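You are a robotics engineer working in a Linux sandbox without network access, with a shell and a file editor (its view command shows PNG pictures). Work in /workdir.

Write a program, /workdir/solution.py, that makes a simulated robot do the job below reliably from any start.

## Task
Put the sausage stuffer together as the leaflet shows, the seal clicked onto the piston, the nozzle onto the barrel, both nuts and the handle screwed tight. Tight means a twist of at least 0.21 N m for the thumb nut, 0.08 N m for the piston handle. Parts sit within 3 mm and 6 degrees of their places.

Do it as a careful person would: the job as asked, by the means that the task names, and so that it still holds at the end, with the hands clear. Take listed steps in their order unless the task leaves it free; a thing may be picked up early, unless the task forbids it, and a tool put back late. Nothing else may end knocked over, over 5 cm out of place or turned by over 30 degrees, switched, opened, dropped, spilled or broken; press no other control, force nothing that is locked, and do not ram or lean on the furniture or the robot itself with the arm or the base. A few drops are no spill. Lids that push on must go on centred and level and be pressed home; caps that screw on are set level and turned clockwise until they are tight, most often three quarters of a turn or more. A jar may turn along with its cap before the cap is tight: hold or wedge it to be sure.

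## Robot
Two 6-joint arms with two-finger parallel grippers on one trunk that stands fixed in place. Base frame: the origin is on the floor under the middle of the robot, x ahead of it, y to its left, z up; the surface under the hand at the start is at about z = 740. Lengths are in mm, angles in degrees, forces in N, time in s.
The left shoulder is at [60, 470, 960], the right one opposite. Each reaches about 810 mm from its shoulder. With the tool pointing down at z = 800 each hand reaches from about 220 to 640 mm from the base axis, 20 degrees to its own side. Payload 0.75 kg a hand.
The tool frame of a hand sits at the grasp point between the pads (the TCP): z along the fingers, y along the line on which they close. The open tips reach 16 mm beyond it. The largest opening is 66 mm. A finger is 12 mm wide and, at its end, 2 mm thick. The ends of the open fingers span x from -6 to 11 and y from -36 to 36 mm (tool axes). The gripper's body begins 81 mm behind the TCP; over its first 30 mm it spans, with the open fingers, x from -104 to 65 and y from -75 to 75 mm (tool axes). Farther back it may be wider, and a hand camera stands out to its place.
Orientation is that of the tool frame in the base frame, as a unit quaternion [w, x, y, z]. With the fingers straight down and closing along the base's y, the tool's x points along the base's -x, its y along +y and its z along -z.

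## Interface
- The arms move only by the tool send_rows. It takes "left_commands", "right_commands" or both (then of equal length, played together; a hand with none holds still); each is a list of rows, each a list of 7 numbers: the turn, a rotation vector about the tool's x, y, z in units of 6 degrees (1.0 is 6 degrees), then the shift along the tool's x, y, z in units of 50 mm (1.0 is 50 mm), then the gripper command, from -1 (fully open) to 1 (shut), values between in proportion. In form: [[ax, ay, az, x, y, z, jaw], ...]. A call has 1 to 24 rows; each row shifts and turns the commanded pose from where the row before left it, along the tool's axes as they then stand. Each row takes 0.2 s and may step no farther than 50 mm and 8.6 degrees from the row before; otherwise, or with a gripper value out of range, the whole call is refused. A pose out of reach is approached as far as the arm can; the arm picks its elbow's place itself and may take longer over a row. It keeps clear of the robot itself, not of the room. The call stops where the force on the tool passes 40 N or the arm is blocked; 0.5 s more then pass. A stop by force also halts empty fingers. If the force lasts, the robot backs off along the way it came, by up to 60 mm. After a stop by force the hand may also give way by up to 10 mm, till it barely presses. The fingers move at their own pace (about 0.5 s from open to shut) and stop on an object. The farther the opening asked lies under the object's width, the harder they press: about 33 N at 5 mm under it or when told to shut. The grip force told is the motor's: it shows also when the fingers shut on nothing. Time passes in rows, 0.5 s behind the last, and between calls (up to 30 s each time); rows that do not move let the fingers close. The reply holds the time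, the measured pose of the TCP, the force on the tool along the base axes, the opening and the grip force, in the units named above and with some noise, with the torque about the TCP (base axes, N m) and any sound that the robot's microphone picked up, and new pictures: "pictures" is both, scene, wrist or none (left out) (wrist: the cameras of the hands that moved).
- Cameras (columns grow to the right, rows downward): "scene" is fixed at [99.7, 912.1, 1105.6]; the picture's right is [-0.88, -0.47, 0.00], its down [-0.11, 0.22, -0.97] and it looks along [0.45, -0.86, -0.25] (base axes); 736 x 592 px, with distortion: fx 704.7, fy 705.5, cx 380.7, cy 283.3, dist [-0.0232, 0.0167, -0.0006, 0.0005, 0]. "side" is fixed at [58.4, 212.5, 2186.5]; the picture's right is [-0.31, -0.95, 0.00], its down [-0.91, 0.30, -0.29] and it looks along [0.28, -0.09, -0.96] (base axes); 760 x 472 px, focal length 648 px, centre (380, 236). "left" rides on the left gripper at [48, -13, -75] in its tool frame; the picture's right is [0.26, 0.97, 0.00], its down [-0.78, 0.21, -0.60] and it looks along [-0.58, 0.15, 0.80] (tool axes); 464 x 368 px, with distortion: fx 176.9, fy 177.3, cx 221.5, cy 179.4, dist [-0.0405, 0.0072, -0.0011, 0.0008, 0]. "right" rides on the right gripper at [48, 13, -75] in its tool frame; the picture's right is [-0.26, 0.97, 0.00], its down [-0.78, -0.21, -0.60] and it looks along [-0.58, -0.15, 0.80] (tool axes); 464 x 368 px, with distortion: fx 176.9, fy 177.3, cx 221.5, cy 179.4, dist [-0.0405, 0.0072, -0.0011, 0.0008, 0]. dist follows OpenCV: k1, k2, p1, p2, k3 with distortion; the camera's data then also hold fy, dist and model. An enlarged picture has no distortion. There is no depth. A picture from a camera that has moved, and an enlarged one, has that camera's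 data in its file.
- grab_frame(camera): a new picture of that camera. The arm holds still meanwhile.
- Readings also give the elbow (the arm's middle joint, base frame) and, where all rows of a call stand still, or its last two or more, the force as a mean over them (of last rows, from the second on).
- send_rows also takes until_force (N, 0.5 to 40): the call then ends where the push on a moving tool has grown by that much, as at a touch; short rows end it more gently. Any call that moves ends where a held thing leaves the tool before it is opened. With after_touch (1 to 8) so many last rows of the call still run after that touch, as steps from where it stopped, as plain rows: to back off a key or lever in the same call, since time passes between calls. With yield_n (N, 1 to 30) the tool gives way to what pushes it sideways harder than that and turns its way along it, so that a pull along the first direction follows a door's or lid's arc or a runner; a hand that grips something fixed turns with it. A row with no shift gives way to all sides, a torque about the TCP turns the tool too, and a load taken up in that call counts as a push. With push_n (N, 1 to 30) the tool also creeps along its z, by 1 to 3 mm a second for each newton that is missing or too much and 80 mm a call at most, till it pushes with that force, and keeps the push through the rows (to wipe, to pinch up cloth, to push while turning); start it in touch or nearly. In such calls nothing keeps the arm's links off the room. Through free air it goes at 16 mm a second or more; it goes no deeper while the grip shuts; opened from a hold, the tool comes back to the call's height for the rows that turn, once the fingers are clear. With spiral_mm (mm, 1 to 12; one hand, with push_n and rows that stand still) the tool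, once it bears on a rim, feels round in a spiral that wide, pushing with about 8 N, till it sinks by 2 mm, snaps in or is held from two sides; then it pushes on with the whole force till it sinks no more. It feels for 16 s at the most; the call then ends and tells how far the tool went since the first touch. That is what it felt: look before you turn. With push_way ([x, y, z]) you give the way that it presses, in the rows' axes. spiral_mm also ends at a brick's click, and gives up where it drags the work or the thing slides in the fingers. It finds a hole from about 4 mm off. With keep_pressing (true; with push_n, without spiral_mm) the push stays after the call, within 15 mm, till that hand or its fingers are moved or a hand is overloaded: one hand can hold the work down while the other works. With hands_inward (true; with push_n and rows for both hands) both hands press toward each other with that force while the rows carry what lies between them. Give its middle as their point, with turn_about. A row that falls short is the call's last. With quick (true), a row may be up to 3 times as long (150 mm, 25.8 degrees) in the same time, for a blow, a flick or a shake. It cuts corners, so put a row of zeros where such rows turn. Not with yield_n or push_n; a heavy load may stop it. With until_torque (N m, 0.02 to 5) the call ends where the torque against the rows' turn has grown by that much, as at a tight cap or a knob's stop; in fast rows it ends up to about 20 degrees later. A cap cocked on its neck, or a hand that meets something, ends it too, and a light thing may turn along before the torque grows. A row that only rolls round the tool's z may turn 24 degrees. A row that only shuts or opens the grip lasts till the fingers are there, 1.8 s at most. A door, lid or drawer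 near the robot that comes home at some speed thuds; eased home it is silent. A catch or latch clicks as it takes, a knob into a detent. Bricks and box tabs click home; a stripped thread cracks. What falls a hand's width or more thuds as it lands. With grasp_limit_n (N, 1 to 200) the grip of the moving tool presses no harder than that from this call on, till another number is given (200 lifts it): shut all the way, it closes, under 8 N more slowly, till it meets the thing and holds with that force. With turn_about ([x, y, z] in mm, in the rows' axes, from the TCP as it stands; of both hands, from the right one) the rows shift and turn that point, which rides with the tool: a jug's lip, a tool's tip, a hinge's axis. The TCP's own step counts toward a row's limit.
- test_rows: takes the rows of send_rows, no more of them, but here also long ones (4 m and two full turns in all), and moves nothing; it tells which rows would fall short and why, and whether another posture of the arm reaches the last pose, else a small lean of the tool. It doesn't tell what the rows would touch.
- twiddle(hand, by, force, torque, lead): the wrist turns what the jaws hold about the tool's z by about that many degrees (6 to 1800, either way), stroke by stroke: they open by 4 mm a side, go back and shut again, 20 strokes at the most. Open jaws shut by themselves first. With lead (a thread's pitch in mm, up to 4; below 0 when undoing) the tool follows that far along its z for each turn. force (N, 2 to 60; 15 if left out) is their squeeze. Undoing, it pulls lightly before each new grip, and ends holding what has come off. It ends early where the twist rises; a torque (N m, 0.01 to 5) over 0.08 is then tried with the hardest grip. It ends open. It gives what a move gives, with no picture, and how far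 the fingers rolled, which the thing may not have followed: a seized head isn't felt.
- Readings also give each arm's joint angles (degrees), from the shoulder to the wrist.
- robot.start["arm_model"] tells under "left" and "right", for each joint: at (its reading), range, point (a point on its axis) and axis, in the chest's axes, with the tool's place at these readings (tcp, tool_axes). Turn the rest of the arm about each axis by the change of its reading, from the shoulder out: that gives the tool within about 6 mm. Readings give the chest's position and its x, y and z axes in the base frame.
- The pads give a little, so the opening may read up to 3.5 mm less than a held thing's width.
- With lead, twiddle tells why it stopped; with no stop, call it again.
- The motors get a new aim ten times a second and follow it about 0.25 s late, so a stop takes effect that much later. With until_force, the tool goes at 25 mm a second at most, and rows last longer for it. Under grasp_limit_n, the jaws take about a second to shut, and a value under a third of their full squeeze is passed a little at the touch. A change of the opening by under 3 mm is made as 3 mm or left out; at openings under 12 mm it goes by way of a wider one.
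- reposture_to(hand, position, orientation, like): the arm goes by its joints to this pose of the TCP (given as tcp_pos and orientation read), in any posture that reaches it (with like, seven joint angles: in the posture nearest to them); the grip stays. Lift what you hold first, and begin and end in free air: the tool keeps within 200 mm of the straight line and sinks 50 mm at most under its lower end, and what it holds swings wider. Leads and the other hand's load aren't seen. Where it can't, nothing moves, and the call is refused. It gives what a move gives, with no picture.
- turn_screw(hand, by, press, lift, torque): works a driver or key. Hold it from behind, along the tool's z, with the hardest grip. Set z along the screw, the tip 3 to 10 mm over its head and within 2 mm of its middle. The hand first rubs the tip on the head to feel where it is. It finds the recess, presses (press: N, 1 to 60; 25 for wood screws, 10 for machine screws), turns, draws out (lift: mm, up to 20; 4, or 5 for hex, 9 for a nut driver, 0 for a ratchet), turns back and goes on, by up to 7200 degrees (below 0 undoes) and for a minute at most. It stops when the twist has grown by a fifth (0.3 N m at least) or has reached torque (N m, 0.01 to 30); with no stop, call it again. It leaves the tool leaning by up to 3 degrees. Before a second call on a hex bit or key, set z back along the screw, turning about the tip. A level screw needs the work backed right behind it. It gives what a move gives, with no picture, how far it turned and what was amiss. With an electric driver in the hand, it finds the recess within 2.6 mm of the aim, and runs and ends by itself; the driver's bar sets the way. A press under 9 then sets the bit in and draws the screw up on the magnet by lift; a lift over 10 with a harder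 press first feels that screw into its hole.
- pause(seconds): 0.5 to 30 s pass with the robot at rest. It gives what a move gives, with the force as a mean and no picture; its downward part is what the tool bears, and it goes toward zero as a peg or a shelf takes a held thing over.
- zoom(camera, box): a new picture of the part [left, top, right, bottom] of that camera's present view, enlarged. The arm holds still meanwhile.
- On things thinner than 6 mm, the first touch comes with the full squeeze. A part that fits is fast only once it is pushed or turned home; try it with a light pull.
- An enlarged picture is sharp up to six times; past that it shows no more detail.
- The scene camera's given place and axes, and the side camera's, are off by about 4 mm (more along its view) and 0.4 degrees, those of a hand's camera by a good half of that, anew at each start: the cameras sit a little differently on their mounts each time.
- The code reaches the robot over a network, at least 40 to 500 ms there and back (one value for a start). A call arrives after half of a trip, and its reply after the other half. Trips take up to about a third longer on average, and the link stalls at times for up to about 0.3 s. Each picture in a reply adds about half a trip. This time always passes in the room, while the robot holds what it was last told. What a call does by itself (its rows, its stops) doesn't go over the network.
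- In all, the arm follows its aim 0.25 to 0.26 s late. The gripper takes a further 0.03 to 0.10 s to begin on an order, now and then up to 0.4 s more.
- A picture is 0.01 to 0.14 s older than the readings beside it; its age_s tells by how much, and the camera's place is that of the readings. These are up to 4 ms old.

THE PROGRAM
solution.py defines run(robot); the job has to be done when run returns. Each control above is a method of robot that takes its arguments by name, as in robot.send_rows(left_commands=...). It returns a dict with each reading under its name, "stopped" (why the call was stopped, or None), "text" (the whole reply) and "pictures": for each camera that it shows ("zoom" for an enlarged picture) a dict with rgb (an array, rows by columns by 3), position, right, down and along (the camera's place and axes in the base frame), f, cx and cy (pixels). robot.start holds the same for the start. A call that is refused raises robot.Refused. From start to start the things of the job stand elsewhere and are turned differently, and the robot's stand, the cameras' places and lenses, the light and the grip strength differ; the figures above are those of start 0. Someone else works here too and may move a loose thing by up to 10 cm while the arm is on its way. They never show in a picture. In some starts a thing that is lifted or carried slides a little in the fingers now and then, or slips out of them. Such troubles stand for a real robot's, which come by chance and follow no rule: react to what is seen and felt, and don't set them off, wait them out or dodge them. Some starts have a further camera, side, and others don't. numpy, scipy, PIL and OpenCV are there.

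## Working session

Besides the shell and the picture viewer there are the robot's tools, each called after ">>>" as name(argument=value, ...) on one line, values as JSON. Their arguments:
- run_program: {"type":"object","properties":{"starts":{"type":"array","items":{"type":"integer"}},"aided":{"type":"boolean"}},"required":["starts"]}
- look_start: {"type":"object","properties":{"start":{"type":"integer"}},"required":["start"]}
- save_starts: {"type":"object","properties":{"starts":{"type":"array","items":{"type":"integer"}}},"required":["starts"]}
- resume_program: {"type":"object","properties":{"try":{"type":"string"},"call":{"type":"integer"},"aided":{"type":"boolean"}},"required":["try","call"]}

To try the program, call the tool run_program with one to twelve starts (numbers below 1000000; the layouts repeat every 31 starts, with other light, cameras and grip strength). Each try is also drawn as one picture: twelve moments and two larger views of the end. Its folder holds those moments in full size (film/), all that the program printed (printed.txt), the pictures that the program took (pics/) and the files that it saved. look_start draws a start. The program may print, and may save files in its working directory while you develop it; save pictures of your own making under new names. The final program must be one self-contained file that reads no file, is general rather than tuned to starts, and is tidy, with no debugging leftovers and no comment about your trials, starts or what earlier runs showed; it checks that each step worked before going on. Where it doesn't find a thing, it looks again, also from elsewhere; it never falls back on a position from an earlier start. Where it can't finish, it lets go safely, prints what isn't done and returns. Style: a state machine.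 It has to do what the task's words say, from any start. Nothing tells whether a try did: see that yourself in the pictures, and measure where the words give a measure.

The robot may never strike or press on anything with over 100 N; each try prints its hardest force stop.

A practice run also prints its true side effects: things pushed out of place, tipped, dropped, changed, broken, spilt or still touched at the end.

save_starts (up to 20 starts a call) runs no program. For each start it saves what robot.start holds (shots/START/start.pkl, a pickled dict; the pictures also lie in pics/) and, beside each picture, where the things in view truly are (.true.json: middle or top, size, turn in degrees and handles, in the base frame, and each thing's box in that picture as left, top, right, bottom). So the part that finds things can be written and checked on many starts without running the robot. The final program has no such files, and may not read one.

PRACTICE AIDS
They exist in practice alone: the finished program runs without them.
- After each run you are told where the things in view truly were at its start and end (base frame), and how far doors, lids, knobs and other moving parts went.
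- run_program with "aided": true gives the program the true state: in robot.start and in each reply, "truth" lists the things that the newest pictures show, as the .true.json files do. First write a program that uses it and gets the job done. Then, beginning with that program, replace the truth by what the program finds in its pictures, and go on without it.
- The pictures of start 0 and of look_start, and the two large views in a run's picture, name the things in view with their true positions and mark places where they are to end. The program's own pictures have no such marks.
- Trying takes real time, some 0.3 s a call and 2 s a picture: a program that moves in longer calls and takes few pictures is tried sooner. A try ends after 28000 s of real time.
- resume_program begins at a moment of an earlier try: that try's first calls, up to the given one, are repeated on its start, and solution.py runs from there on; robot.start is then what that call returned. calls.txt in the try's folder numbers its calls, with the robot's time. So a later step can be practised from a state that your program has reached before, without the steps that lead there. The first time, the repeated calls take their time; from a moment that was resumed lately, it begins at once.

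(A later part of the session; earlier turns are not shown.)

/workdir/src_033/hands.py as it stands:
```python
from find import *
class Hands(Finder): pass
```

>>> run_program(starts=[101,102,103,104])

```text
start 101: the program ran to its end; ended at 53 s after 41 calls; force stops 0; side effects: none; picture: runs/034_start101/film.png
truly, at the start (base frame, mm): stuffer base middle [524.0, -51.0, 826.0], turned -113.0 degrees; stuffer barrel middle [531.0, 359.0, 799.0], turned -89.0 degrees; stuffer piston middle [311.0, -457.0, 836.0], turned 140.0 degrees; guide bridge middle [435.0, -393.0, 751.0], turned -104.0 degrees; sausage nozzle middle [413.0, 222.0, 764.0], turned -89.0 degrees; piston seal middle [538.0, -337.0, 750.0], turned 177.0 degrees; thumb nut middle [555.0, 285.0, 754.0], turned 92.0 degrees; thumb nut middle [318.0, -326.0, 754.0], turned 57.0 degrees; piston handle middle [414.0, -289.0, 759.0], turned -109.0 degrees; parts tray middle [450.0, -397.0, 745.0], turned -104.0 degrees; parts tray middle [470.0, 298.0, 752.0], turned -89.0 degrees
truly, at the end (base frame, mm): stuffer base middle [524.0, -51.0, 826.0], turned -113.0 degrees; stuffer barrel middle [531.0, 359.0, 799.0], turned -89.0 degrees; stuffer piston middle [311.0, -457.0, 836.0], turned 140.0 degrees; guide bridge middle [435.0, -393.0, 751.0], turned -104.0 degrees; sausage nozzle middle [413.0, 222.0, 764.0], turned -89.0 degrees; piston seal middle [538.0, -337.0, 750.0], turned 177.0 degrees; thumb nut middle [555.0, 285.0, 754.0], turned 92.0 degrees; thumb nut middle [318.0, -326.0, 754.0], turned 57.0 degrees; piston handle middle [414.0, -289.0, 759.0], turned -109.0 degrees; parts tray middle [450.0, -397.0, 745.0], turned -104.0 degrees; chili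 shaker middle [695.0, -529.0, 786.0], turned -90.0 degrees; parmesan shaker middle [695.0, -453.0, 786.0], turned -90.0 degrees; fennel shaker middle [695.0, -377.0, 786.0], turned -90.0 degrees; parts tray middle [695.0, -415.0, 745.0], turned -90.0 degrees; parts tray middle [470.0, 298.0, 752.0], turned -89.0 degrees; oregano shaker middle [695.0, -301.0, 786.0], turned -90.0 degrees
SURVEY
BASE
not done: barrel, nozzle, seal, piston, bridge, first nut, second nut, handle

start 102: the program ran to its end; ended at 63 s after 38 calls; force stops 0; side effects: none; picture: runs/034_start102/film.png
truly, at the start (base frame, mm): stuffer base middle [447.0, 64.0, 826.0], turned -50.0 degrees; stuffer barrel middle [472.0, 423.0, 799.0], turned -95.0 degrees; stuffer piston middle [472.0, -312.0, 836.0], turned 84.0 degrees; guide bridge middle [381.0, -281.0, 751.0], turned -78.0 degrees; sausage nozzle middle [338.0, 300.0, 764.0], turned -95.0 degrees; piston seal middle [475.0, -207.0, 750.0], turned -89.0 degrees; thumb nut middle [532.0, 301.0, 754.0], turned 144.0 degrees; thumb nut middle [272.0, -374.0, 754.0], turned -125.0 degrees; piston handle middle [260.0, -213.0, 759.0], turned -74.0 degrees; parts tray middle [391.0, -268.0, 745.0], turned -89.0 degrees; parts tray middle [403.0, 369.0, 752.0], turned -95.0 degrees
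truly, at the end (base frame, mm): stuffer base middle [447.0, 64.0, 826.0], turned -50.0 degrees; stuffer barrel middle [472.0, 423.0, 799.0], turned -95.0 degrees; stuffer piston middle [472.0, -312.0, 836.0], turned 84.0 degrees; guide bridge middle [381.0, -281.0, 751.0], turned -78.0 degrees; sausage nozzle middle [338.0, 300.0, 764.0], turned -95.0 degrees; piston seal middle [475.0, -207.0, 750.0], turned -89.0 degrees; thumb nut middle [532.0, 301.0, 754.0], turned 144.0 degrees; thumb nut middle [272.0, -374.0, 754.0], turned -125.0 degrees; piston handle middle [260.0, -213.0, 759.0], turned -74.0 degrees; parts tray middle [391.0, -268.0, 745.0], turned -89.0 degrees; parts tray middle [403.0, 369.0, 752.0], turned -95.0 degrees
SURVEY
BASE
not done: barrel, nozzle, seal, piston, bridge, first nut, second nut, handle

start 103: the program ran to its end; ended at 62 s after 41 calls; force stops 0; side effects: none; picture: runs/034_start103/film.png
truly, at the start (base frame, mm): stuffer base middle [379.0, 87.0, 826.0], turned 14.0 degrees; stuffer barrel middle [490.0, 458.0, 799.0], turned -91.0 degrees; stuffer piston middle [431.0, -382.0, 836.0], turned -14.0 degrees; guide bridge middle [358.0, -300.0, 751.0], turned -94.0 degrees; sausage nozzle middle [367.0, 325.0, 764.0], turned -91.0 degrees; piston seal middle [460.0, -210.0, 750.0], turned -91.0 degrees; thumb nut middle [378.0, 480.0, 754.0], turned 149.0 degrees; thumb nut middle [294.0, -321.0, 754.0], turned 131.0 degrees; piston handle middle [268.0, -190.0, 759.0], turned -145.0 degrees; parts tray middle [426.0, 399.0, 752.0], turned -91.0 degrees; parts tray middle [373.0, -301.0, 745.0], turned -94.0 degrees
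truly, at the end (base frame, mm): stuffer base middle [379.0, 87.0, 826.0], turned 14.0 degrees; stuffer barrel middle [490.0, 458.0, 799.0], turned -91.0 degrees; stuffer piston middle [431.0, -382.0, 836.0], turned -14.0 degrees; guide bridge middle [358.0, -300.0, 751.0], turned -94.0 degrees; sausage nozzle middle [367.0, 325.0, 764.0], turned -91.0 degrees; piston seal middle [460.0, -210.0, 750.0], turned -91.0 degrees; thumb nut middle [378.0, 480.0, 754.0], turned 149.0 degrees; thumb nut middle [294.0, -321.0, 754.0], turned 131.0 degrees; piston handle middle [268.0, -190.0, 759.0], turned -145.0 degrees; parts tray middle [373.0, -301.0, 745.0], turned -94.0 degrees; parts tray middle [426.0, 399.0, 752.0], turned -91.0 degrees; chili shaker middle [645.0, -429.0, 786.0], turned -90.0 degrees; parmesan shaker middle [645.0, -353.0, 786.0], turned -90.0 degrees; fennel shaker middle [645.0, -277.0, 786.0], turned -90.0 degrees; parts tray middle [645.0, -315.0, 745.0], turned -90.0 degrees; oregano shaker middle [645.0, -201.0, 786.0], turned -90.0 degrees
SURVEY
BASE
not done: barrel, nozzle, seal, piston, bridge, first nut, second nut, handle

start 104: the program ran to its end; ended at 61 s after 39 calls; force stops 0; side effects: none; picture: runs/034_start104/film.png
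truly, at the start (base frame, mm): stuffer base middle [391.0, 51.0, 826.0], turned 139.0 degrees; stuffer barrel middle [453.0, 466.0, 799.0], turned -87.0 degrees; stuffer piston middle [474.0, -361.0, 836.0], turned -87.0 degrees; guide bridge middle [375.0, -270.0, 751.0], turned 86.0 degrees; sausage nozzle middle [339.0, 326.0, 764.0], turned -87.0 degrees; piston seal middle [467.0, -241.0, 750.0], turned -87.0 degrees; thumb nut middle [270.0, 406.0, 754.0], turned 91.0 degrees; thumb nut middle [302.0, -346.0, 754.0], turned 26.0 degrees; piston handle middle [243.0, -308.0, 759.0], turned -90.0 degrees; parts tray middle [386.0, -306.0, 745.0], turned -87.0 degrees; parts tray middle [393.0, 403.0, 752.0], turned -87.0 degrees; oregano shaker middle [645.0, -201.0, 786.0], turned -90.0 degrees; fennel shaker middle [645.0, -277.0, 786.0], turned -90.0 degrees; leaflet middle [690.0, 407.0, 873.0], turned -95.0 degrees
truly, at the end (base frame, mm): stuffer base middle [391.0, 51.0, 826.0], turned 139.0 degrees; stuffer barrel middle [453.0, 466.0, 799.0], turned -87.0 degrees; stuffer piston middle [474.0, -361.0, 836.0], turned -87.0 degrees; guide bridge middle [375.0, -270.0, 751.0], turned 86.0 degrees; sausage nozzle middle [339.0, 326.0, 764.0], turned -87.0 degrees; piston seal middle [467.0, -241.0, 750.0], turned -87.0 degrees; thumb nut middle [270.0, 406.0, 754.0], turned 91.0 degrees; thumb nut middle [302.0, -346.0, 754.0], turned 26.0 degrees; piston handle middle [243.0, -308.0, 759.0], turned -90.0 degrees; parts tray middle [386.0, -306.0, 745.0], turned -87.0 degrees; parts tray middle [393.0, 403.0, 752.0], turned -87.0 degrees; parmesan shaker middle [645.0, -353.0, 786.0], turned -90.0 degrees; fennel shaker middle [645.0, -277.0, 786.0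], turned -90.0 degrees; chili shaker middle [645.0, -429.0, 786.0], turned -90.0 degrees; oregano shaker middle [645.0, -201.0, 786.0], turned -90.0 degrees; parts tray middle [645.0, -315.0, 745.0], turned -90.0 degrees
SURVEY
BASE
not done: barrel, nozzle, seal, piston, bridge, first nut, second nut, handle
```

```bash
cd /workdir; for d in runs/034_*; do echo == $d; grep -v 'try .* lean\|SAVED' $d/log.txt | cut -c1-150 | grep -v 'try .*score \(0.[7-9]\|1\.\)' ; grep COMPARE $d/log.txt; done
```

```text
== runs/034_start101
STATE SURVEY clock 0 real 0
  pic 1 sweep scene base f=1134 step 11.1 0.2s: 1.43 (510 -26); 0.95 (532 -78); 0.72 (543 -120)
  facing 1.0
  pic 4 left f=193: left 0.84 n216 s1.8 w8 0.1 0.7 -3.4 -0.3 -0.3 0.1
  pic 5 left f=293: base 0.80 n424 s2.3 w23 -10.9 4.7 -9.7 -3.5 2.4 -3.3
  pic 6 sweep left left tray f=251 step 17.7 0.1s: 2.04 (462 300); 0.80 (495 334); 0.52 (512 283)
  pic 7 try left left tray tilt0 level f=348 score 0.69 n815 s0.7 (467.4 299.9 738.8 | yaw -178.6 tilt 0.3)
  pic 8 sweep left barrel f=250 step 8.8 0.2s: 0.75 (549 372); 0.73 (482 295); 0.62 (592 64)
  facing None
  facing None
  pic 11 try left barrel tilt0 level f=783 score 0.17 n459 s1.9 (491.5 292.1 745.3 | yaw 107.0 tilt 0.1)
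  pic 13 sweep left nozzle f=250 step 4.4 0.9s: 1.06 (463 228); 0.65 (359 219); 0.62 (319 228)
  pic 18 sweep left first nut f=250 step 4.4 0.0s: 0.90 (548 283); 0.61 (491 340); 0.54 (631 446)
  pic 21 sweep left barrel f=253 step 8.8 0.2s: 1.25 (549 363); 0.63 (524 175); 0.55 (642 286)
  facing None
  facing None
  facing None
  facing None
  pic 26 sweep left barrel f=276 step 8.1 0.2s: 0.66 (563 112); 0.65 (548 361); 0.58 (476 160)
  pic 27 try left barrel tilt0 level f=816 score 0.17 n398 s0.6 (560.3 113.4 739.6 | yaw 75.1 tilt 0.0)
  facing None
  facing 183.0
  pic 32 right f=193: right 0.81 n193 s1.4 w8 1.0 -1.2 0.5 0.2 -0.2 -0.0
  pic 33 right f=292: base 0.91 n410 s2.1 w23 9.3 2.2 -6.2 0.8 -1.2 3.1
  pic 34 sweep right right tray f=253 step 17.7 0.1s: 2.26 (450 -398); 1.14 (517 -381); 0.86 (533 -313)
  pic 36 sweep right piston f=247 step 9.0 0.1s: 0.87 (314 -460); 0.63 (390 -213); 0.56 (559 -255)
  pic 39 sweep right bridge f=247 step 9.0 0.1s: 1.23 (441 -392); 1.19 (626 -426); 0.65 (289 -170)
  pic 42 sweep right seal f=247 step 4.5 0.0s: 0.97 (537 -336); 0.34 (524 -226); 0.30 (467 -208)
  pic 45 sweep right handle f=247 step 4.5 0.3s: 0.72 (414 -287); 0.43 (327 -336); 0.40 (262 -503)
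  pic 48 sweep right second nut f=247 step 4.5 0.0s: 0.74 (318 -323); 0.51 (427 -477); 0.38 (559 -367)
STATE BASE clock 52 real 96
END done [] clock 52 real 96
COMPARE base [3 1 0] y-0 t0 | left tray [0 0 0] y1 t0 | right tray [ 2 -1  0] y0 t0 | barrel [-2  2  1] y1 t0 | nozzle [0 1 0] y1 t0 | seal [1 2 0] y0
COMPARE base [3 1 0] y-0 t0 | left tray [0 0 0] y1 t0 | right tray [ 2 -1  0] y0 t0 | barrel [-2  2  1] y1 t0 | nozzle [0 1 0] y1 t0 | seal [1 2 0] y0 t0 | piston [1 1 0] y0 t0 | bridge [1 1 0] y-0 t0 | first nut [-1  1  0] y1 t0 | second nut [0 2 0] y0 t0 | handle [1 2 0] y0 t0
== runs/034_start102
STATE SURVEY clock 0 real 0
  pic 1 sweep scene base f=1164 step 10.8 0.2s: 1.29 (445 68); 1.05 (380 47); 0.91 (435 162)
  facing -1.0
  pic 4 left f=193: left 0.87 n218 s1.6 w8 0.6 -1.3 -3.4 -0.2 -0.3 0.1
  pic 5 left f=298: base 0.86 n452 s1.3 w24 20.0 -5.4 5.6 0.6 -2.9 -1.0
  pic 6 sweep left left tray f=253 step 17.4 0.1s: 2.07 (405 364); 0.89 (405 415); 0.75 (355 415)
  pic 8 sweep left barrel f=277 step 8.0 0.2s: 0.99 (488 419); 0.73 (282 419); 0.65 (401 396)
  facing 179.0
  facing 1.0
  pic 13 sweep left nozzle f=277 step 8.0 0.2s: 1.08 (230 439); 1.05 (395 294); 0.97 (230 339)
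  pic 14 try left nozzle tilt0 level f=920 score 0.20 n193 s1.1 (237.0 438.1 760.1 | yaw -95.9 tilt 0.0)
  pic 16 try left nozzle tilt6 level f=920 score 0.24 n164 s1.6 (236.8 433.1 757.6 | yaw -95.9 tilt 5.8)
  pic 22 sweep left first nut f=277 step 4.0 0.0s: 0.96 (529 305); 0.37 (304 523); 0.34 (573 250)
  pic 25 right f=193: right 0.72 n205 s1.4 w8 -1.3 0.7 -1.1 0.0 -0.3 -0.0
  pic 26 right f=304: base 0.85 n464 s1.1 w25 0.4 -15.9 7.1 -2.8 0.2 -0.1
  pic 27 sweep right right tray f=256 step 17.5 0.0s: 2.10 (388 -267); 0.78 (438 -284); 0.45 (422 -199)
  pic 29 sweep right piston f=261 step 8.6 0.0s: 0.96 (468 -312); 0.74 (476 -210); 0.58 (341 -99)
  pic 32 sweep right bridge f=261 step 8.5 0.1s: 1.37 (383 -287); 0.98 (215 -330); 0.88 (569 -312)
  pic 35 sweep right seal f=261 step 4.3 0.0s: 1.29 (474 -208); 0.36 (263 -379); 0.31 (415 -92)
  pic 38 sweep right handle f=261 step 4.3 0.3s: 0.47 (208 -332); 0.44 (208 -289); 0.41 (212 -20)
  pic 39 try right handle tilt0 level f=745 score 0.15 n181 s2.2 (214.2 -332.3 740.0 | yaw 92.4 tilt 0.0)
  pic 41 try right handle tilt0 level f=804 score 0.19 n176 s1.9 (213.1 -287.8 739.8 | yaw 91.8 tilt 0.0)
  pic 43 sweep right second nut f=261 step 4.3 0.0s: 0.83 (280 -379); 0.43 (284 -259); 0.40 (478 -45)
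  pic 44 try right second nut tilt0 level f=1016 score 0.30 n100 s1.2 (282.2 -379.7 744.5 | yaw 29.2 tilt 0.0)
  pic 46 try right second nut tilt0 level f=1042 score 0.15 n81 s1.0 (285.6 -257.0 743.7 | yaw 16.3 tilt 0.0)
  pic 48 sweep right handle f=280 step 4.0 0.3s: 0.73 (259 -215); 0.39 (195 -387); 0.39 (544 -270)
  pic 51 sweep right second nut f=280 step 4.0 0.0s: 1.00 (271 -375); 0.43 (199 -266); 0.36 (286 -125)
STATE BASE clock 60 real 102
END done [] clock 60 real 102
COMPARE base [ 2 -1  0] y0 t0 | left tray [ 4 -1  0] y-0 t0 | right tray [2 0 0] y-0 t0 | barrel [0 0 0] y0 t0 | nozzle [ 2 -1  0] y-0 t0 | seal [-1 -
COMPARE base [ 2 -1  0] y0 t0 | left tray [ 4 -1  0] y-0 t0 | right tray [2 0 0] y-0 t0 | barrel [0 0 0] y0 t0 | nozzle [ 2 -1  0] y-0 t0 | seal [-1 -3  0] y-0 t0 | piston [-2 -2  0] y-14 t0 | bridge [-1 -2  0] y0 t0 | first nut [2 1 0] y0 t0 | second nut [0 0 0] y-0 t0 | handle [ 0 -1  0] y0 t0
== runs/034_start103
STATE SURVEY clock 0 real 0
  pic 1 sweep scene base f=1075 step 10.7 0.2s: 1.42 (365 68); 1.01 (405 120); 0.78 (445 110)
  facing -1.0
  pic 4 left f=193: left 0.80 n196 s1.8 w8 1.7 -2.3 0.2 -0.1 -0.3 0.2
  pic 5 left f=290: base 0.95 n407 s2.1 w22 -2.1 4.6 -6.3 -1.5 0.6 -3.7
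  pic 6 sweep left left tray f=258 step 17.3 0.1s: 2.08 (419 405); 1.59 (385 371); 1.14 (352 473)
  pic 8 sweep left barrel f=277 step 8.0 0.2s: 1.41 (508 457); 0.70 (349 272); 0.55 (484 264)
  facing None
  facing None
  facing None
  facing None
  pic 13 sweep left nozzle f=277 step 8.0 0.2s: 1.13 (415 324); 1.03 (242 515); 0.91 (315 317)
  pic 18 sweep left first nut f=277 step 4.0 0.0s: 1.07 (379 478); 0.60 (423 325); 0.47 (541 427)
  pic 21 sweep left barrel f=258 step 8.6 0.2s: 0.72 (391 289); 0.62 (349 289); 0.49 (375 459)
  pic 22 try left barrel tilt0 level f=722 score 0.22 n372 s0.7 (392.4 284.7 742.9 | yaw -10.8 tilt 0.1)
  pic 24 try left barrel tilt0 level f=674 score 0.21 n301 s1.0 (355.5 286.0 743.7 | yaw -5.4 tilt 0.1)
  pic 26 sweep left barrel f=260 step 8.5 0.2s: 0.90 (510 457); 0.63 (425 417); 0.62 (307 433)
  facing 183.0
  facing -1.0
  pic 31 right f=193: right 0.86 n193 s1.3 w8 1.1 -1.2 0.1 0.1 -0.3 0.1
  pic 32 right f=287: base 0.84 n391 s1.6 w23 -16.6 -11.5 -13.3 -2.6 2.9 -0.1
  pic 33 sweep right right tray f=239 step 18.8 0.1s: 1.61 (368 -296); 0.82 (401 -330); 0.78 (351 -245)
  pic 35 sweep right piston f=251 step 8.8 0.1s: 1.04 (422 -383); 0.68 (253 -118); 0.45 (439 -221)
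  pic 38 sweep right bridge f=251 step 8.8 0.1s: 1.29 (346 -306); 0.92 (540 -358); 0.68 (303 -417)
  pic 41 sweep right seal f=251 step 4.4 0.0s: 1.09 (450 -211); 0.27 (472 -145); 0.26 (398 -123)
  pic 44 sweep right handle f=251 step 4.4 0.2s: 0.76 (258 -193); 0.50 (201 -352); 0.47 (201 -114)
  pic 47 sweep right second nut f=251 step 4.4 0.0s: 0.91 (284 -321); 0.34 (197 -105); 0.32 (428 -414)
STATE BASE clock 60 real 104
END done [] clock 60 real 104
COMPARE base [-2 -2  0] y0 t0 | left tray [ 4 -2  0] y0 t0 | right tray [-9 -3  0] y0 t0 | barrel [ 3 -2  0] y0 t0 | nozzle [ 4 -4  0] y0 t0 | seal [-
COMPARE base [-2 -2  0] y0 t0 | left tray [ 4 -2  0] y0 t0 | right tray [-9 -3  0] y0 t0 | barrel [ 3 -2  0] y0 t0 | nozzle [ 4 -4  0] y0 t0 | seal [-8 -1  0] y-0 t0 | piston [-8 -1  0] y21 t0 | bridge [-8 -1  0] y1 t0 | first nut [ 2 -3  0] y1 t0 | second nut [-8 -1  0] y0 t0 | handle [-9 -1  0] y-0 t0
== runs/034_start104
STATE SURVEY clock 0 real 0
  pic 1 sweep scene base f=1359 step 9.9 0.3s: 1.71 (389 53); 1.15 (398 -5); 0.92 (445 -5)
  facing 1.0
  pic 4 left f=193: left 0.82 n201 s1.8 w8 2.8 1.4 -2.5 -0.0 -0.3 -0.2
  pic 5 left f=259: base 0.81 n466 s1.3 w24 3.9 -10.0 0.6 -2.0 -1.4 1.0
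  pic 6 sweep left left tray f=251 step 17.9 0.0s: 1.88 (394 399); 1.41 (344 416); 0.59 (360 314)
  pic 8 sweep left barrel f=277 step 8.0 0.2s: 1.36 (468 468); 0.61 (333 270); 0.54 (222 437)
  facing None
  facing None
  facing None
  facing None
  pic 13 sweep left nozzle f=277 step 8.0 0.2s: 1.14 (383 327); 0.86 (283 320); 0.84 (249 129)
  pic 18 sweep left first nut f=277 step 4.0 0.0s: 0.62 (209 557); 0.53 (391 330); 0.47 (272 408)
  pic 19 try left first nut tilt0 level f=969 score 0.20 n89 s1.0 (206.5 558.0 740.5 | yaw 29.4 tilt 0.0)
  pic 21 try left first nut tilt0 level f=1047 score 0.26 n75 s0.7 (391.0 331.4 743.5 | yaw 4.0 tilt 0.0)
  pic 23 sweep left barrel f=270 step 8.2 0.2s: 0.83 (468 470); 0.64 (381 430); 0.57 (262 438)
  facing 181.0
  facing -1.0
  pic 28 sweep left first nut f=270 step 4.1 0.0s: 1.15 (266 404); 0.45 (209 556); 0.40 (561 347)
  pic 31 right f=192: right 0.85 n205 s2.1 w9 2.2 -1.3 -4.5 0.1 -0.4 0.2
  pic 32 right f=370: base 0.89 n547 s2.7 w31 -21.3 4.6 -8.2 3.6 3.5 -3.8
  pic 33 sweep right right tray f=212 step 20.7 0.0s: 1.63 (385 -314); 0.84 (345 -280); 0.83 (345 -331)
  pic 35 sweep right piston f=244 step 9.0 0.0s: 1.06 (479 -361); 0.71 (462 -233); 0.59 (336 -131)
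  pic 38 sweep right bridge f=244 step 9.0 0.1s: 1.40 (378 -276); 0.95 (218 -404); 0.82 (378 -336)
  pic 41 sweep right seal f=244 step 4.5 0.0s: 1.29 (474 -241); 0.36 (312 -338); 0.28 (513 -466)
  pic 44 sweep right handle f=244 step 4.5 0.2s: 0.45 (247 -307); 0.41 (212 -334); 0.38 (304 -166)
  pic 47 sweep right second nut f=244 step 4.5 0.0s: 1.03 (308 -347); 0.47 (487 -268); 0.36 (435 -60)
STATE BASE clock 58 real 102
END done [] clock 58 real 102
COMPARE base [-1  0  0] y0 t0 | left tray [-4  0  0] y0 t0 | right tray [ 3 -3  0] y0 t0 | barrel [-3  2  0] y1 t0 | nozzle [ 0 -1  0] y0 t0 | seal [4
COMPARE base [-1  0  0] y0 t0 | left tray [-4  0  0] y0 t0 | right tray [ 3 -3  0] y0 t0 | barrel [-3  2  0] y1 t0 | nozzle [ 0 -1  0] y0 t0 | seal [4 1 0] y-0 t0 | piston [4 1 0] y-22 t0 | bridge [4 0 0] y-0 t0 | first nut [-2  0  0] y1 t0 | second nut [ 4 -1  0] y0 t0 | handle [4 0 0] y0 t0
```

```bash
cd /workdir && ls && wc -l src/*.py && cat solution.py && cat harness.py
```

```text
all.txt
calfit.pkl
k1.py
lay.py
layouts.pkl
m.sh
mont.py
o2.py
offline.py
pics
runs
shots
solution.py
src
src_033
src_old
start0
t1.py
t10.py
t11.py
t12.py
t13.py
t14.py
t15.py
t2.py
t3.py
t4.py
t5.py
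t6.py
t7.py
t8.py
t9.py
v
   197 src/arm.py
    66 src/dev.py
   159 src/drag.py
   161 src/find.py
   203 src/fitting.py
   157 src/hands.py
   145 src/harness.py
   352 src/job.py
   205 src/kin.py
   115 src/parts.py
    49 src/parts0.py
   244 src/plan.py
   173 src/rig.py
   153 src/room.py
    93 src/route.py
   209 src/see.py
   123 src/see0.py
   103 src/shapes.py
   208 src/world.py
  3115 total
import sys; sys.path.insert(0,'/workdir/src')
from harness import *
def run(robot):
    job=Job(robot); drive(job,stop=['BASE'],most=1)
    compare(job,which_layout(job))cat: harness.py: No such file or directory
```

```bash
cd /workdir && cat src/job.py
```

```text
from fitting import *

# ------------------------------------------------------- the state machine

STATE_OF = {"barrel": "BARREL", "nozzle": "NOZZLE", "seal": "SEAL", "piston": "PISTON", "bridge": "BRIDGE",
            NUTS[0]: "NUT", NUTS[1]: "NUT", "handle": "HANDLE"}
BESIDE = {"left": ("barrel", "nozzle", NUTS[0]), "right": ("piston", "bridge", "seal", "handle", NUTS[1])}
MIDDLE = region((440, 0), (130, 230))
WHOLE_TABLE = [region((420, y), (220, 170)) for y in (0, 300, -300, 520, -520)]
MOST_TROUBLES, MOST_DRAGS = 16, 9


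class OutOfReach(NoWay):
    """A part can't be brought to its seat with the base where it is."""


class Job(Hands):
    """Each state does one step, checks it, and returns the next state."""

    def __init__(self, robot):
        super().__init__(robot)
        self.done, self.troubles, self.drags, self.surveyed = set(), Counter(), 0, False
        self.states = {"SURVEY": self.survey, "BASE": self.site_base, "BARREL": self.fit_barrel,
                       "NOZZLE": self.fit_nozzle, "SEAL": self.fit_seal, "PISTON": self.fit_piston,
                       "BRIDGE": self.fit_bridge, "NUT": self.fit_screw, "HANDLE": self.fit_screw,
                       "CHECK": self.check, "RECOVER": self.recover, "GIVE UP": self.give_up}

    def run(self, state="SURVEY"):
        while state != "END":
            print(state)
            try:
                state = self.states[state]()
            except Exception as trouble:
                print("trouble:", trouble)
                state = self.after_trouble(state, trouble)
        print("not done: " + ", ".join(self.todo) if self.todo else "the stuffer is together")

    def after_trouble(self, state, trouble):
        self.troubles[state] += 1
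        if state == "GIVE UP":
            return "END"
        if self.troubles[state] > 6 or sum(self.troubles.values()) > MOST_TROUBLES:
            return "GIVE UP"
        return "BASE" if isinstance(trouble, OutOfReach) and state != "BASE" else "RECOVER"

    @property
    def todo(self):
        return [name for name in LOOSE_PARTS if name not in self.done]

    def next_step(self, finished=None):
        if finished:
            self.done.add(finished)
        return STATE_OF[self.todo[0]] if self.todo else "CHECK"

    # Finding things

    def search(self, names, areas, any_way_up=False):
        """Look in the given areas first, then all over the table."""
        for area, views in [(area, 3) for area in areas] + [(area, 2) for area in WHOLE_TABLE]:
            if self.find(names, area, views, any_way_up):
                return
            any_way_up = True
        raise Trouble("not found: " + ", ".join(name for name in names if name not in self.world.parts))

    def calibrate(self, hand):
        """Learn an arm's errors from the base and from its own fingers."""
        points, earlier = ball(self.world.pose("base")[:3, 3] + 50 * UP, 110), []
        self.look(hand, [hand])
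        while len(earlier) < 4 and self.overview(points, None, earlier, [hand]):
            if self.look(hand, ["base"]):
                return
            earlier.append(self.arms[hand].pose)
        self.world.forget("base")
        raise Trouble(f"the {hand} camera doesn't see the base")

    def survey(self):
        world = self.world
        for arm in self.arms.values():
            arm.glide(shift(z=max(TABLE + 300 - arm.pose[2, 3], 1)) @ arm.pose, 30)
        for hand in sorted(SIDE, key=lambda hand: -SIDE[hand] * self.arms[hand].pose[1, 3]):
            self.park(hand)
        if "base" not in world.parts:
            self.scan("scene", ["base"], MIDDLE, cover(MIDDLE, 110), False)
            self.search(["base"], [MIDDLE])
        for hand, side in SIDE.items():
            self.calibrate(hand)
            tray = hand + " tray"
            if not self.find([tray], region(world.pose("base")[:2, 3] + (-35, 340 * side), (100, 85)), 4):
                raise Trouble(f"the {tray} is not found")
            self.find(BESIDE[hand], region(world.pose(tray)[:2, 3] - (10, 45 * side), (190, 205)))
        self.search(LOOSE_PARTS, [region(world.pose("base")[:2, 3], (200, 220))])
        self.surveyed = True
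        return "BASE"

    # Placing the base

    def site_base(self):
        for hand, arm in self.arms.items():
            if arm.holding:
                self.put_away(hand)
        _, goal, drag = Siting(self.world).plan() if self.drags < MOST_DRAGS else (None, None, None)
        if drag is None:
            return self.next_step()
        self.drags += 1
        for name in drag.blockers[:1]:
            swept = self.world
            for k, T in enumerate([*drag.move.way[::3], drag.move.way[-1], goal]):
                swept = swept.imagine(f"{k} base", T)
            moves = Planner(self.world.imagine("base", goal)).moves(name, 3, Planner(self.world), Planner(swept).spots(name))
            if not moves:
                raise NoWay(f"the {name} can't be moved out of the base's way")
            self.relay(name, moves[0])
        if not drag.blockers:
            self.drag(drag)
        return "BASE"

    # Fitting the parts

    def bring(self, name):
        """Fetch a part, by way of other places if need be, and hold it before its seat."""
        world, joint = self.world, JOINTS[kind_of(name)]
        for hand, arm in self.arms.items():
            if arm.holding and (arm.holding != name or self.troubles[STATE_OF[name]] % 2 == 0):
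                self.put_away(hand)
        for _ in range(8):
            hand = self.holder(name)
            if hand:
                planner = Planner(world)
                ways = planner.ways_in(name)
                wound = -SIDE[hand] * world.postures(hand, ways[:, -1] @ inv(world.locals[name]))[:, 5]
                way = planner.onward(hand, ways, joint.mating, np.nan_to_num(wound + 160) / 25 * (kind_of(name) in SCREWS))
                if way is not None:
                    insertion = Insertion(self, hand, inv(world.pose(joint.target)) @ way[-1])
                    insertion.arrive()
                    return insertion
                self.put_away(hand)
            moves = Planner(world).moves(name)
            if not moves:
                raise OutOfReach(f"the {name} can't be brought to its place")
            try:
                (self.take if len(moves) == 1 else self.relay)(name, moves[0])
            except NoWay as trouble:
                print("planning again:", trouble)
        raise Trouble(f"the {name} could not be fetched")

    def is_seated(self, name):
        """See whether a part sits in its place."""
        world, joint = self.world, JOINTS[kind_of(name)]
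        world.loosen(name, (1.5, 1.5, 2, 1, 1, 2))
        needed = np.maximum(joint.precision, (0.7, 0.7, 0.8, 1, 1, 1))
        seen = self.measure(name, joint.target, np.eye(4), needed, free=self.free_hands())
        distance, angle = misfit(world, name)
        return seen and distance < 2.5 and angle < 4

    def leave(self, insertion, distance=50.0):
        """Let go of a fitted part and check it."""
        name = insertion.name
        self.let_go(insertion.hand, insertion.joint.target)
        self.withdraw(insertion.hand, distance)
        if not self.is_seated(name):
            self.world.attach(name, None)
            raise Trouble(f"the {name} is not in its seat")
        return self.next_step(name)

    def fit_barrel(self):
        insertion = self.bring("barrel")
        insertion.enter(insertion.joint.entry)
        insertion.sink(3)
        return self.leave(insertion)

    def fit_nozzle(self):
        insertion = self.bring("nozzle")
        insertion.enter(insertion.joint.entry)
        snaps = self.snaps
        for down in (0.2, 0.5):
            for force in (5, 10, 13, 16, 19, 22, 25):
                if self.snaps > snaps or insertion.height < -4 or not insertion.push(0, force, down * force):
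                    break
            insertion.arm.push(insertion.arm.pose)
            self.world.loosen("base", (2, 2, 0.05, 0.05, 0.05, 1))
            self.check_load(insertion.hand)
            insertion.measure(0, (0.7, 0.7, 0.7, 99, 1, 1))
            if self.snaps > snaps:
                return self.leave(insertion)
        insertion.arm.push(insertion.tool(insertion.joint.entry + 10))
        raise Trouble("the nozzle does not click on")

    def fit_seal(self):
        world = self.world
        if not is_mounted(world, "seal"):
            insertion = self.bring("seal")
            insertion.line_up(insertion.joint.entry)
            insertion.arm.glide(insertion.tool(22), 10)
            self.check_load(insertion.hand)
            insertion.line_up(3, (0.4, 0.4, 0.5, 0.7, 0.7, 99))
            insertion.push(0)
            self.let_go(insertion.hand, "piston", 8)
            insertion.arm.glide(shift(z=15) @ insertion.arm.pose)
            self.withdraw(insertion.hand)
            world.put("seal", shift(z=FLANGE + 1.5) @ rz(yaw_of(world.locals["seal"])), (1.5, 1.5, 4, 4, 4, 1), "piston")
        for _ in range(3):
            if self.press_seal():
                return self.next_step("seal")
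        raise Trouble("the seal does not click on")

    def see_seal(self):
        """Check that the seal lies round the piston's head. Returns its height there."""
        world = self.world
        world.loosen("piston", (1.5, 1.5, 0.1, 0.1, 0.1, 2))
        world.loosen("seal", (0.5, 0.5, 1.5, 1, 1, 0.1))
        near = ball(apply(world.pose("piston"), (0, 0, HUB_TOP)), 50)
        seen = self.measure("seal", "piston", np.eye(4), (0.4, 0.4, 0.3, 0.7, 0.7, 99), near, self.free_hands())
        if not seen or np.linalg.norm(world.locals["seal"][:2, 3]) > 4:
            world.attach("seal", None)
            raise Trouble("the seal is not on the piston")
        return world.locals["seal"][2, 3]

    def press_seal(self):
        """Press the seal down with both fingertips. Returns whether it clicked home."""
        world, snaps = self.world, self.snaps
        self.see_seal()
        move = Planner(world).take("seal", [g._replace(cost=RANDOM.uniform(0, 1)) for g in SEAL_PRESSES])
        if move is None:
            raise NoWay("there is no room to press the seal")
        arm = self.arms[move.hand]

        def tool(height):
            seal = shift(z=FLANGE + height - PRESS_GAP) @ rz(yaw_of(world.locals["seal"]))
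            return world.pose("piston") @ seal @ move.grasp.pose

        self.park(OTHER[move.hand])
        self.go(move.hand, tool(22) @ shift(z=-BACK_OFF), move.grasp.opening)
        self.look(move.hand, ["piston", "seal"], ball(apply(world.pose("piston"), (0, 0, 40)), 60))
        arm.glide(tool(20))
        self.look(move.hand, ["piston", "seal"], ball(apply(world.pose("piston"), (0, 0, HUB_TOP)), 45))
        arm.settle(tool(14), 1, loose=UP)
        arm.push(tool(6))
        arm.settle(tool(5), 0.8, loose=UP, tries=3)
        for force in (0, 6, 12, 17, 22, 26):
            if self.snaps > snaps or not arm.push(tool(0), -force * UP):
                break
        arm.push(tool(22))
        self.withdraw(move.hand)
        return self.see_seal() < FLANGE + (1.5 if self.snaps > snaps else 0.4)

    def fit_piston(self):
        insertion = self.bring("piston")
        insertion.enter(insertion.joint.entry)
        insertion.sink(5)
        return self.leave(insertion)

    def fit_bridge(self):
        insertion = self.bring("bridge")
        seat = insertion.seat
        rod = apply(self.world.relative("piston", "base")[0], (0, 0, ROD_TOP))
        insertion.seat = shift(rod[0], rod[1]) @ seat
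        insertion.line_up(insertion.joint.entry)
        insertion.enter(rod[2] - POST_SHOULDER)
        insertion.seat = seat
        insertion.enter(STUD_TOP - POST_SHOULDER, (0.35, 0.35, 1, 0.5, 0.5, 0.25))
        insertion.sink(3)
        return self.leave(insertion, 70)

    def fit_screw(self):
        world, name = self.world, self.todo[0]
        screw = SCREWS[kind_of(name)]
        if is_mounted(world, name):
            grips = [g._replace(pose=shift(z=30) @ g.pose) for g in GRASPS[kind_of(name)]]
            move = Planner(world).take(name, grips)
            if move is None:
                raise OutOfReach(f"the {name} can't be reached on its stud")
            self.go(move.hand, world.pose(name) @ move.grasp.pose, screw.opening)
            screwing = Screwing(self, move.hand, name)
        else:
            insertion = self.bring(name)
            insertion.start_thread()
            self.let_go(insertion.hand, insertion.joint.target)
            insertion.arm.jaws(screw.opening)
            screwing = Screwing(self, insertion.hand, name)
            screwing.advance(0)
        screwing.arm.busy = True
        screwing.run_down()
        screwing.tighten()
        screwing.arm.busy = False
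        distance, angle = misfit(world, name)
        if distance > 2.5 or angle > 5:
            raise Trouble(f"the {name} is tight, but not in its place")
        return self.next_step(name)

    def check(self):
        """Look the finished stuffer over, and take the hands away."""
        for name in ("nozzle", "bridge", *NUTS, "handle"):
            if not (self.is_seated(name) or self.is_seated(name)):
                self.done.discard(name)
                raise Trouble(f"the {name} is not in its place any more")
        for hand in SIDE:
            self.park(hand)
        return "END"

    # Troubles

    def clear_hands(self):
        """Open the empty hands, and take both away from the work."""
        for hand, arm in self.arms.items():
            arm.busy = False
            arm.push(arm.pose)
            if not arm.holding and arm.width < 1:
                arm.jaws(arm.opening + 10)
            if Room(self.world, hand).clearance(arm.q, arm.opening, arm.load) < 15:
                self.withdraw(hand, up=bool(arm.holding))
        for hand in sorted(SIDE, key=lambda hand: -SIDE[hand] * self.arms[hand].pose[1, 3]):
            self.park(hand)

    def review(self, name):
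        """Look whether a part is where the model has it, and forget it if it is not."""
        world, earlier = self.world, []
        points = ball(apply(world.pose(name), MESH[kind_of(name)].middle), MESH[kind_of(name)].radius + 20)
        for camera in [*self.free_hands(), "scene", None, None]:
            if camera is None:
                camera = self.overview(points, None, earlier) or "scene"
                earlier += [self.arms[camera].pose] if camera in SIDE else []
            elif self.visible(camera, points).mean() < 0.6:
                continue
            fit = self.look(camera, [name], slack=(2, 2, 2, 2, 2, 20) if world.parents[name] else SHOVED).get(name)
            if fit and fit.score > SURE:
                return
        world.forget(name)

    def recover(self):
        """Clear the hands, see where everything is, and go on with the first step that is not done."""
        world = self.world
        self.clear_hands()
        if not self.surveyed:
            return "SURVEY"
        for name in ("base", *self.todo):
            if name in world.parts and not self.holder(name):
                self.review(name)
            if name not in world.parts and world.parents[name] is None:
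                self.search([name], [region(world.locals[name][:3, 3], (140, 140))], name != "base")
        return self.next_step() if self.done else "BASE"

    def give_up(self):
        self.clear_hands()
        for hand, arm in self.arms.items():
            if arm.holding:
                self.put_away(hand)
                self.park(hand)
        return "END"


def run(robot):
    Job(robot).run()
```

```bash
cd /workdir && cat src/fitting.py
```

```text
from hands import *

# ------------------------------------------------------ fitting and screwing

Screw = namedtuple("Screw", "grip period rise opening press snug tight")
# The TCP's height over the thread's mouth, the turn between two grips, how far the fingers rise to turn back,
# their opening, the push (N), the growth in twist that ends a stroke, and the twist to read when tight (N m).
SCREWS = {"nut": Screw(22, 60, 0, 44, 0, 0.15, 0.45), "handle": Screw(24, 180, 26, 46, 10, 0.1, 0.27)}
PITCH, WRIST_RANGE, TURNING_GRIP = 1.25, 158.0, 15


def misfit(world, name):
    """How far a part is from its nearest seat: in mm, and in degrees about the axes that matter."""
    joint = JOINTS[kind_of(name)]
    T = world.relative(name, joint.target)[0]
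    error = min((untwist(inv(seat) @ T) for seat in joint.seats), key=np.linalg.norm)
    return np.linalg.norm(error[:3]), np.linalg.norm(error[3:][np.array(joint.precision[3:]) < 90])


class Insertion:
    """A held part on its way into a seat. Heights are distances out of the seat."""

    def __init__(self, hands, hand, seat):
        self.hands, self.world, self.hand, self.arm, self.seat = hands, hands.world, hand, hands.arms[hand], seat
        self.name = self.arm.holding
        self.joint = JOINTS[kind_of(self.name)]

    def place(self, height):
        return self.world.pose(self.joint.target) @ frame(height * self.joint.out) @ self.seat

    def tool(self, height, spin=0.0):
        return self.place(height) @ rz(spin) @ inv(self.world.relative(self.name, self.hand)[0])

    @property
    def height(self):
        return (self.world.relative(self.name, self.joint.target)[0] - self.seat)[:3, 3] @ self.joint.out

    @property
    def inward(self):
        return -self.world.pose(self.joint.target)[:3, :3] @ self.joint.out

    def arrive(self):
        """Carry the part to just outside its seat, and make sure on the way that the target is still there."""
        hands, hover = self.hands, self.joint.entry + HOVER
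        hands.go_near(self.hand, [shift(z=rise) @ self.tool(hover) for rise in (110, 70, 35, 0)])
        hands.check_load(self.hand)
        if not hands.measure(self.joint.target, self.hand, np.eye(4), (4, 4, 4, 9, 9, 99), free=hands.free_hands()):
            raise Trouble(f"the {self.joint.target} is not where it was")
        hands.go(self.hand, self.tool(hover))
        hands.check_load(self.hand)

    def measure(self, height, precision):
        self.world.loosen(self.name, 0.4 * np.array(CREPT), self.world.pivot(self.name))
        near = ball(self.place(height)[:3, 3], self.joint.span)
        if not self.hands.measure(self.name, self.joint.target, np.eye(4), precision, near, self.hands.free_hands()):
            raise Trouble(f"the {self.name} and the {self.joint.target} can't be seen together")

    def line_up(self, gate, precision=None):
        """Bring the part, by sight, exactly before the place where it meets its target."""
        for gap_left in (10, 5):
            self.arm.glide(self.tool(gate + gap_left))
            self.measure(gate, precision or self.joint.precision)
        self.arm.settle(self.tool(gate + 3), 0.6, self.world.relative(self.name, self.hand)[0][:3, 3], self.inward)

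    def push(self, height, force=0.0, down=0.0):
        return self.arm.push(self.tool(height), force * self.inward - down * UP, step=5)

    def enter(self, gate, precision=None):
        """Line the part up and slip it past the place where it may hang."""
        for attempt in range(4):
            self.line_up(gate, precision)
            self.push(gate - 6, 2)
            if self.height > gate - 3:
                self.push(gate - 6, 6)
            if self.height > gate - 3 and attempt:
                way = self.arm.pose[:3, :3].T @ self.inward
                self.arm.play([self.arm.aim], push_n=6, spiral_mm=3, push_way=[float(x) for x in way])
            if self.height <= gate - 3:
                self.hands.check_load(self.hand)
                if self.height <= gate - 2:
                    return
            self.arm.push(self.tool(gate + 6))
            self.hands.check_load(self.hand)
        raise Trouble(f"the {self.name} won't go onto the {self.joint.target}")

    def sink(self, force):
        """Lower the part onto its seat, and see that it is there."""
        for harder in (1, 2.5):
            self.push(-1, harder * force)
            self.hands.check_load(self.hand)
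            if self.height < 2.5:
                self.arm.push(self.arm.pose)
                return
        self.arm.push(self.tool(self.joint.entry + 6))
        raise Trouble(f"the {self.name} stops short of its seat")

    def start_thread(self):
        """Set a threaded part on its stud and give it the first turn, about the stud's axis."""
        self.line_up(self.joint.entry)
        self.push(self.joint.entry - 2, 3)
        angle, path = 0, [self.arm.q]
        while angle < 280 and -SIDE[self.hand] * path[-1][5] < WRIST_RANGE - 14:
            angle += 7
            path.append(self.arm.solve(self.tool(self.joint.entry - 2, -angle), path[-1]))
        self.arm.follow(path, [3 * self.inward] * len(path))
        self.arm.push(self.arm.pose)


class Screwing:
    """Turns a nut or the handle that sits on its stud down until it is tight."""

    def __init__(self, hands, hand, name):
        self.hands, self.world, self.hand, self.arm, self.name = hands, hands.world, hand, hands.arms[hand], name
        self.joint, self.screw = JOINTS[kind_of(name)], SCREWS[kind_of(name)]
        self.seat = min((seat[:3, 3] for seat in self.joint.seats),
                        key=lambda p: np.linalg.norm(p - self.world.locals[name][:3, 3]))

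    @property
    def height(self):
        return self.world.locals[self.name][2, 3] - self.seat[2]

    @property
    def wound(self):
        """The wrist's angle, growing clockwise."""
        return -SIDE[self.hand] * self.arm.q[5]

    def upright(self, rise=0.0):
        """The tool as it is turned now, but squarely over the part."""
        T = self.world.pose(self.name)
        return frame(T[:3, 3] + (self.screw.grip + rise) * UP, swing(self.arm.pose[:3, 2], -UP) @ self.arm.pose[:3, :3])

    def advance(self, angle):
        """Take in that the part has been turned on by an angle."""
        height = max(self.height - angle * PITCH / 360, -0.5)
        T = frame(self.seat + height * UP) @ rz(yaw_of(self.world.locals[self.name]) - angle)
        self.world.put(self.name, T, (0.6, 0.6, 0.8, 1.2, 1.2, 6), self.joint.target)

    def look(self):
        near = ball(apply(self.world.pose(self.name), (0, 0, 8)), self.joint.span)
        if not self.hands.measure(self.name, self.joint.target, np.eye(4), (0.6, 0.6, 0.7, 9, 9, 3), near,
                                  self.hands.free_hands()):
            raise Trouble(f"the {self.name} is not on its stud")

    def regrip(self, start, force):
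        """Turn the open hand back to about the wrist's angle `start` and grip the part squarely."""
        arm, screw = self.arm, self.screw
        if screw.rise:
            arm.glide(self.upright(screw.rise))
        square = yaw_of(self.upright()) - yaw_of(self.world.pose(self.name) @ GRASPS[kind_of(self.name)][0].pose)
        arm.roll(start - self.wound + (square - start + self.wound) % screw.period)
        self.look()
        square = yaw_of(self.upright()) - yaw_of(self.world.pose(self.name) @ GRASPS[kind_of(self.name)][0].pose)
        goal = self.upright() @ rz((square + screw.period / 2) % screw.period - screw.period / 2)
        arm.glide(goal)
        arm.settle(goal, 1.0, loose=UP)
        arm.grip(force)
        if abs(arm.opening - GRASPS[kind_of(self.name)][0].width) > 5:
            arm.jaws(screw.opening)
            raise Trouble(f"the fingers did not close on the {self.name}")

    def stroke(self, turning, press):
        """Press, turn by the given function, and let go. Returns what the function does."""
        arm, before = self.arm, self.wound
        if press:
            arm.push(arm.pose, -press * UP)
        result = turning()
        angle = self.wound - before
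        arm.push(arm.pose)
        arm.jaws(self.screw.opening)
        self.advance(angle)
        return result

    def run_down(self):
        """Turn the part lightly until it bears on its seat."""
        jams, low = 0, 0
        for _ in range(int(3600 / max(self.screw.period, 250 - 70 * bool(self.screw.rise))) + 4):
            self.regrip(-WRIST_RANGE, TURNING_GRIP)
            press = max(self.screw.press * (self.height < 2), 3 * (self.height > self.joint.entry - 2))
            low += self.height < 0.3
            free = self.stroke(lambda: self.arm.roll(WRIST_RANGE - self.wound, until_torque=self.screw.snug), press)
            jams += not free
            if (not free and self.height < 1.5) or low > 3:
                return
            if jams > 4:
                break
        raise Trouble(f"the {self.name} does not run down its thread")

    def wrench(self):
        """Turn in small steps until the twist that is read says tight."""
        twists = [0.0]
        while len(twists) < 25 and min(twists[-2:]) < self.screw.tight:
            self.arm.roll(2.5 if twists[-1] > 0.6 * self.screw.tight else 6)
            twists.append(self.arm.torque[2])
        return min(twists[-2:]) >= self.screw.tight

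    def tighten(self):
        for _ in range(3):
            self.regrip(-120, HARDEST)
            if self.stroke(self.wrench, 2 * self.screw.press):
                self.hands.withdraw(self.hand)
                self.look()
                return
        raise Trouble(f"the {self.name} does not get tight")
```

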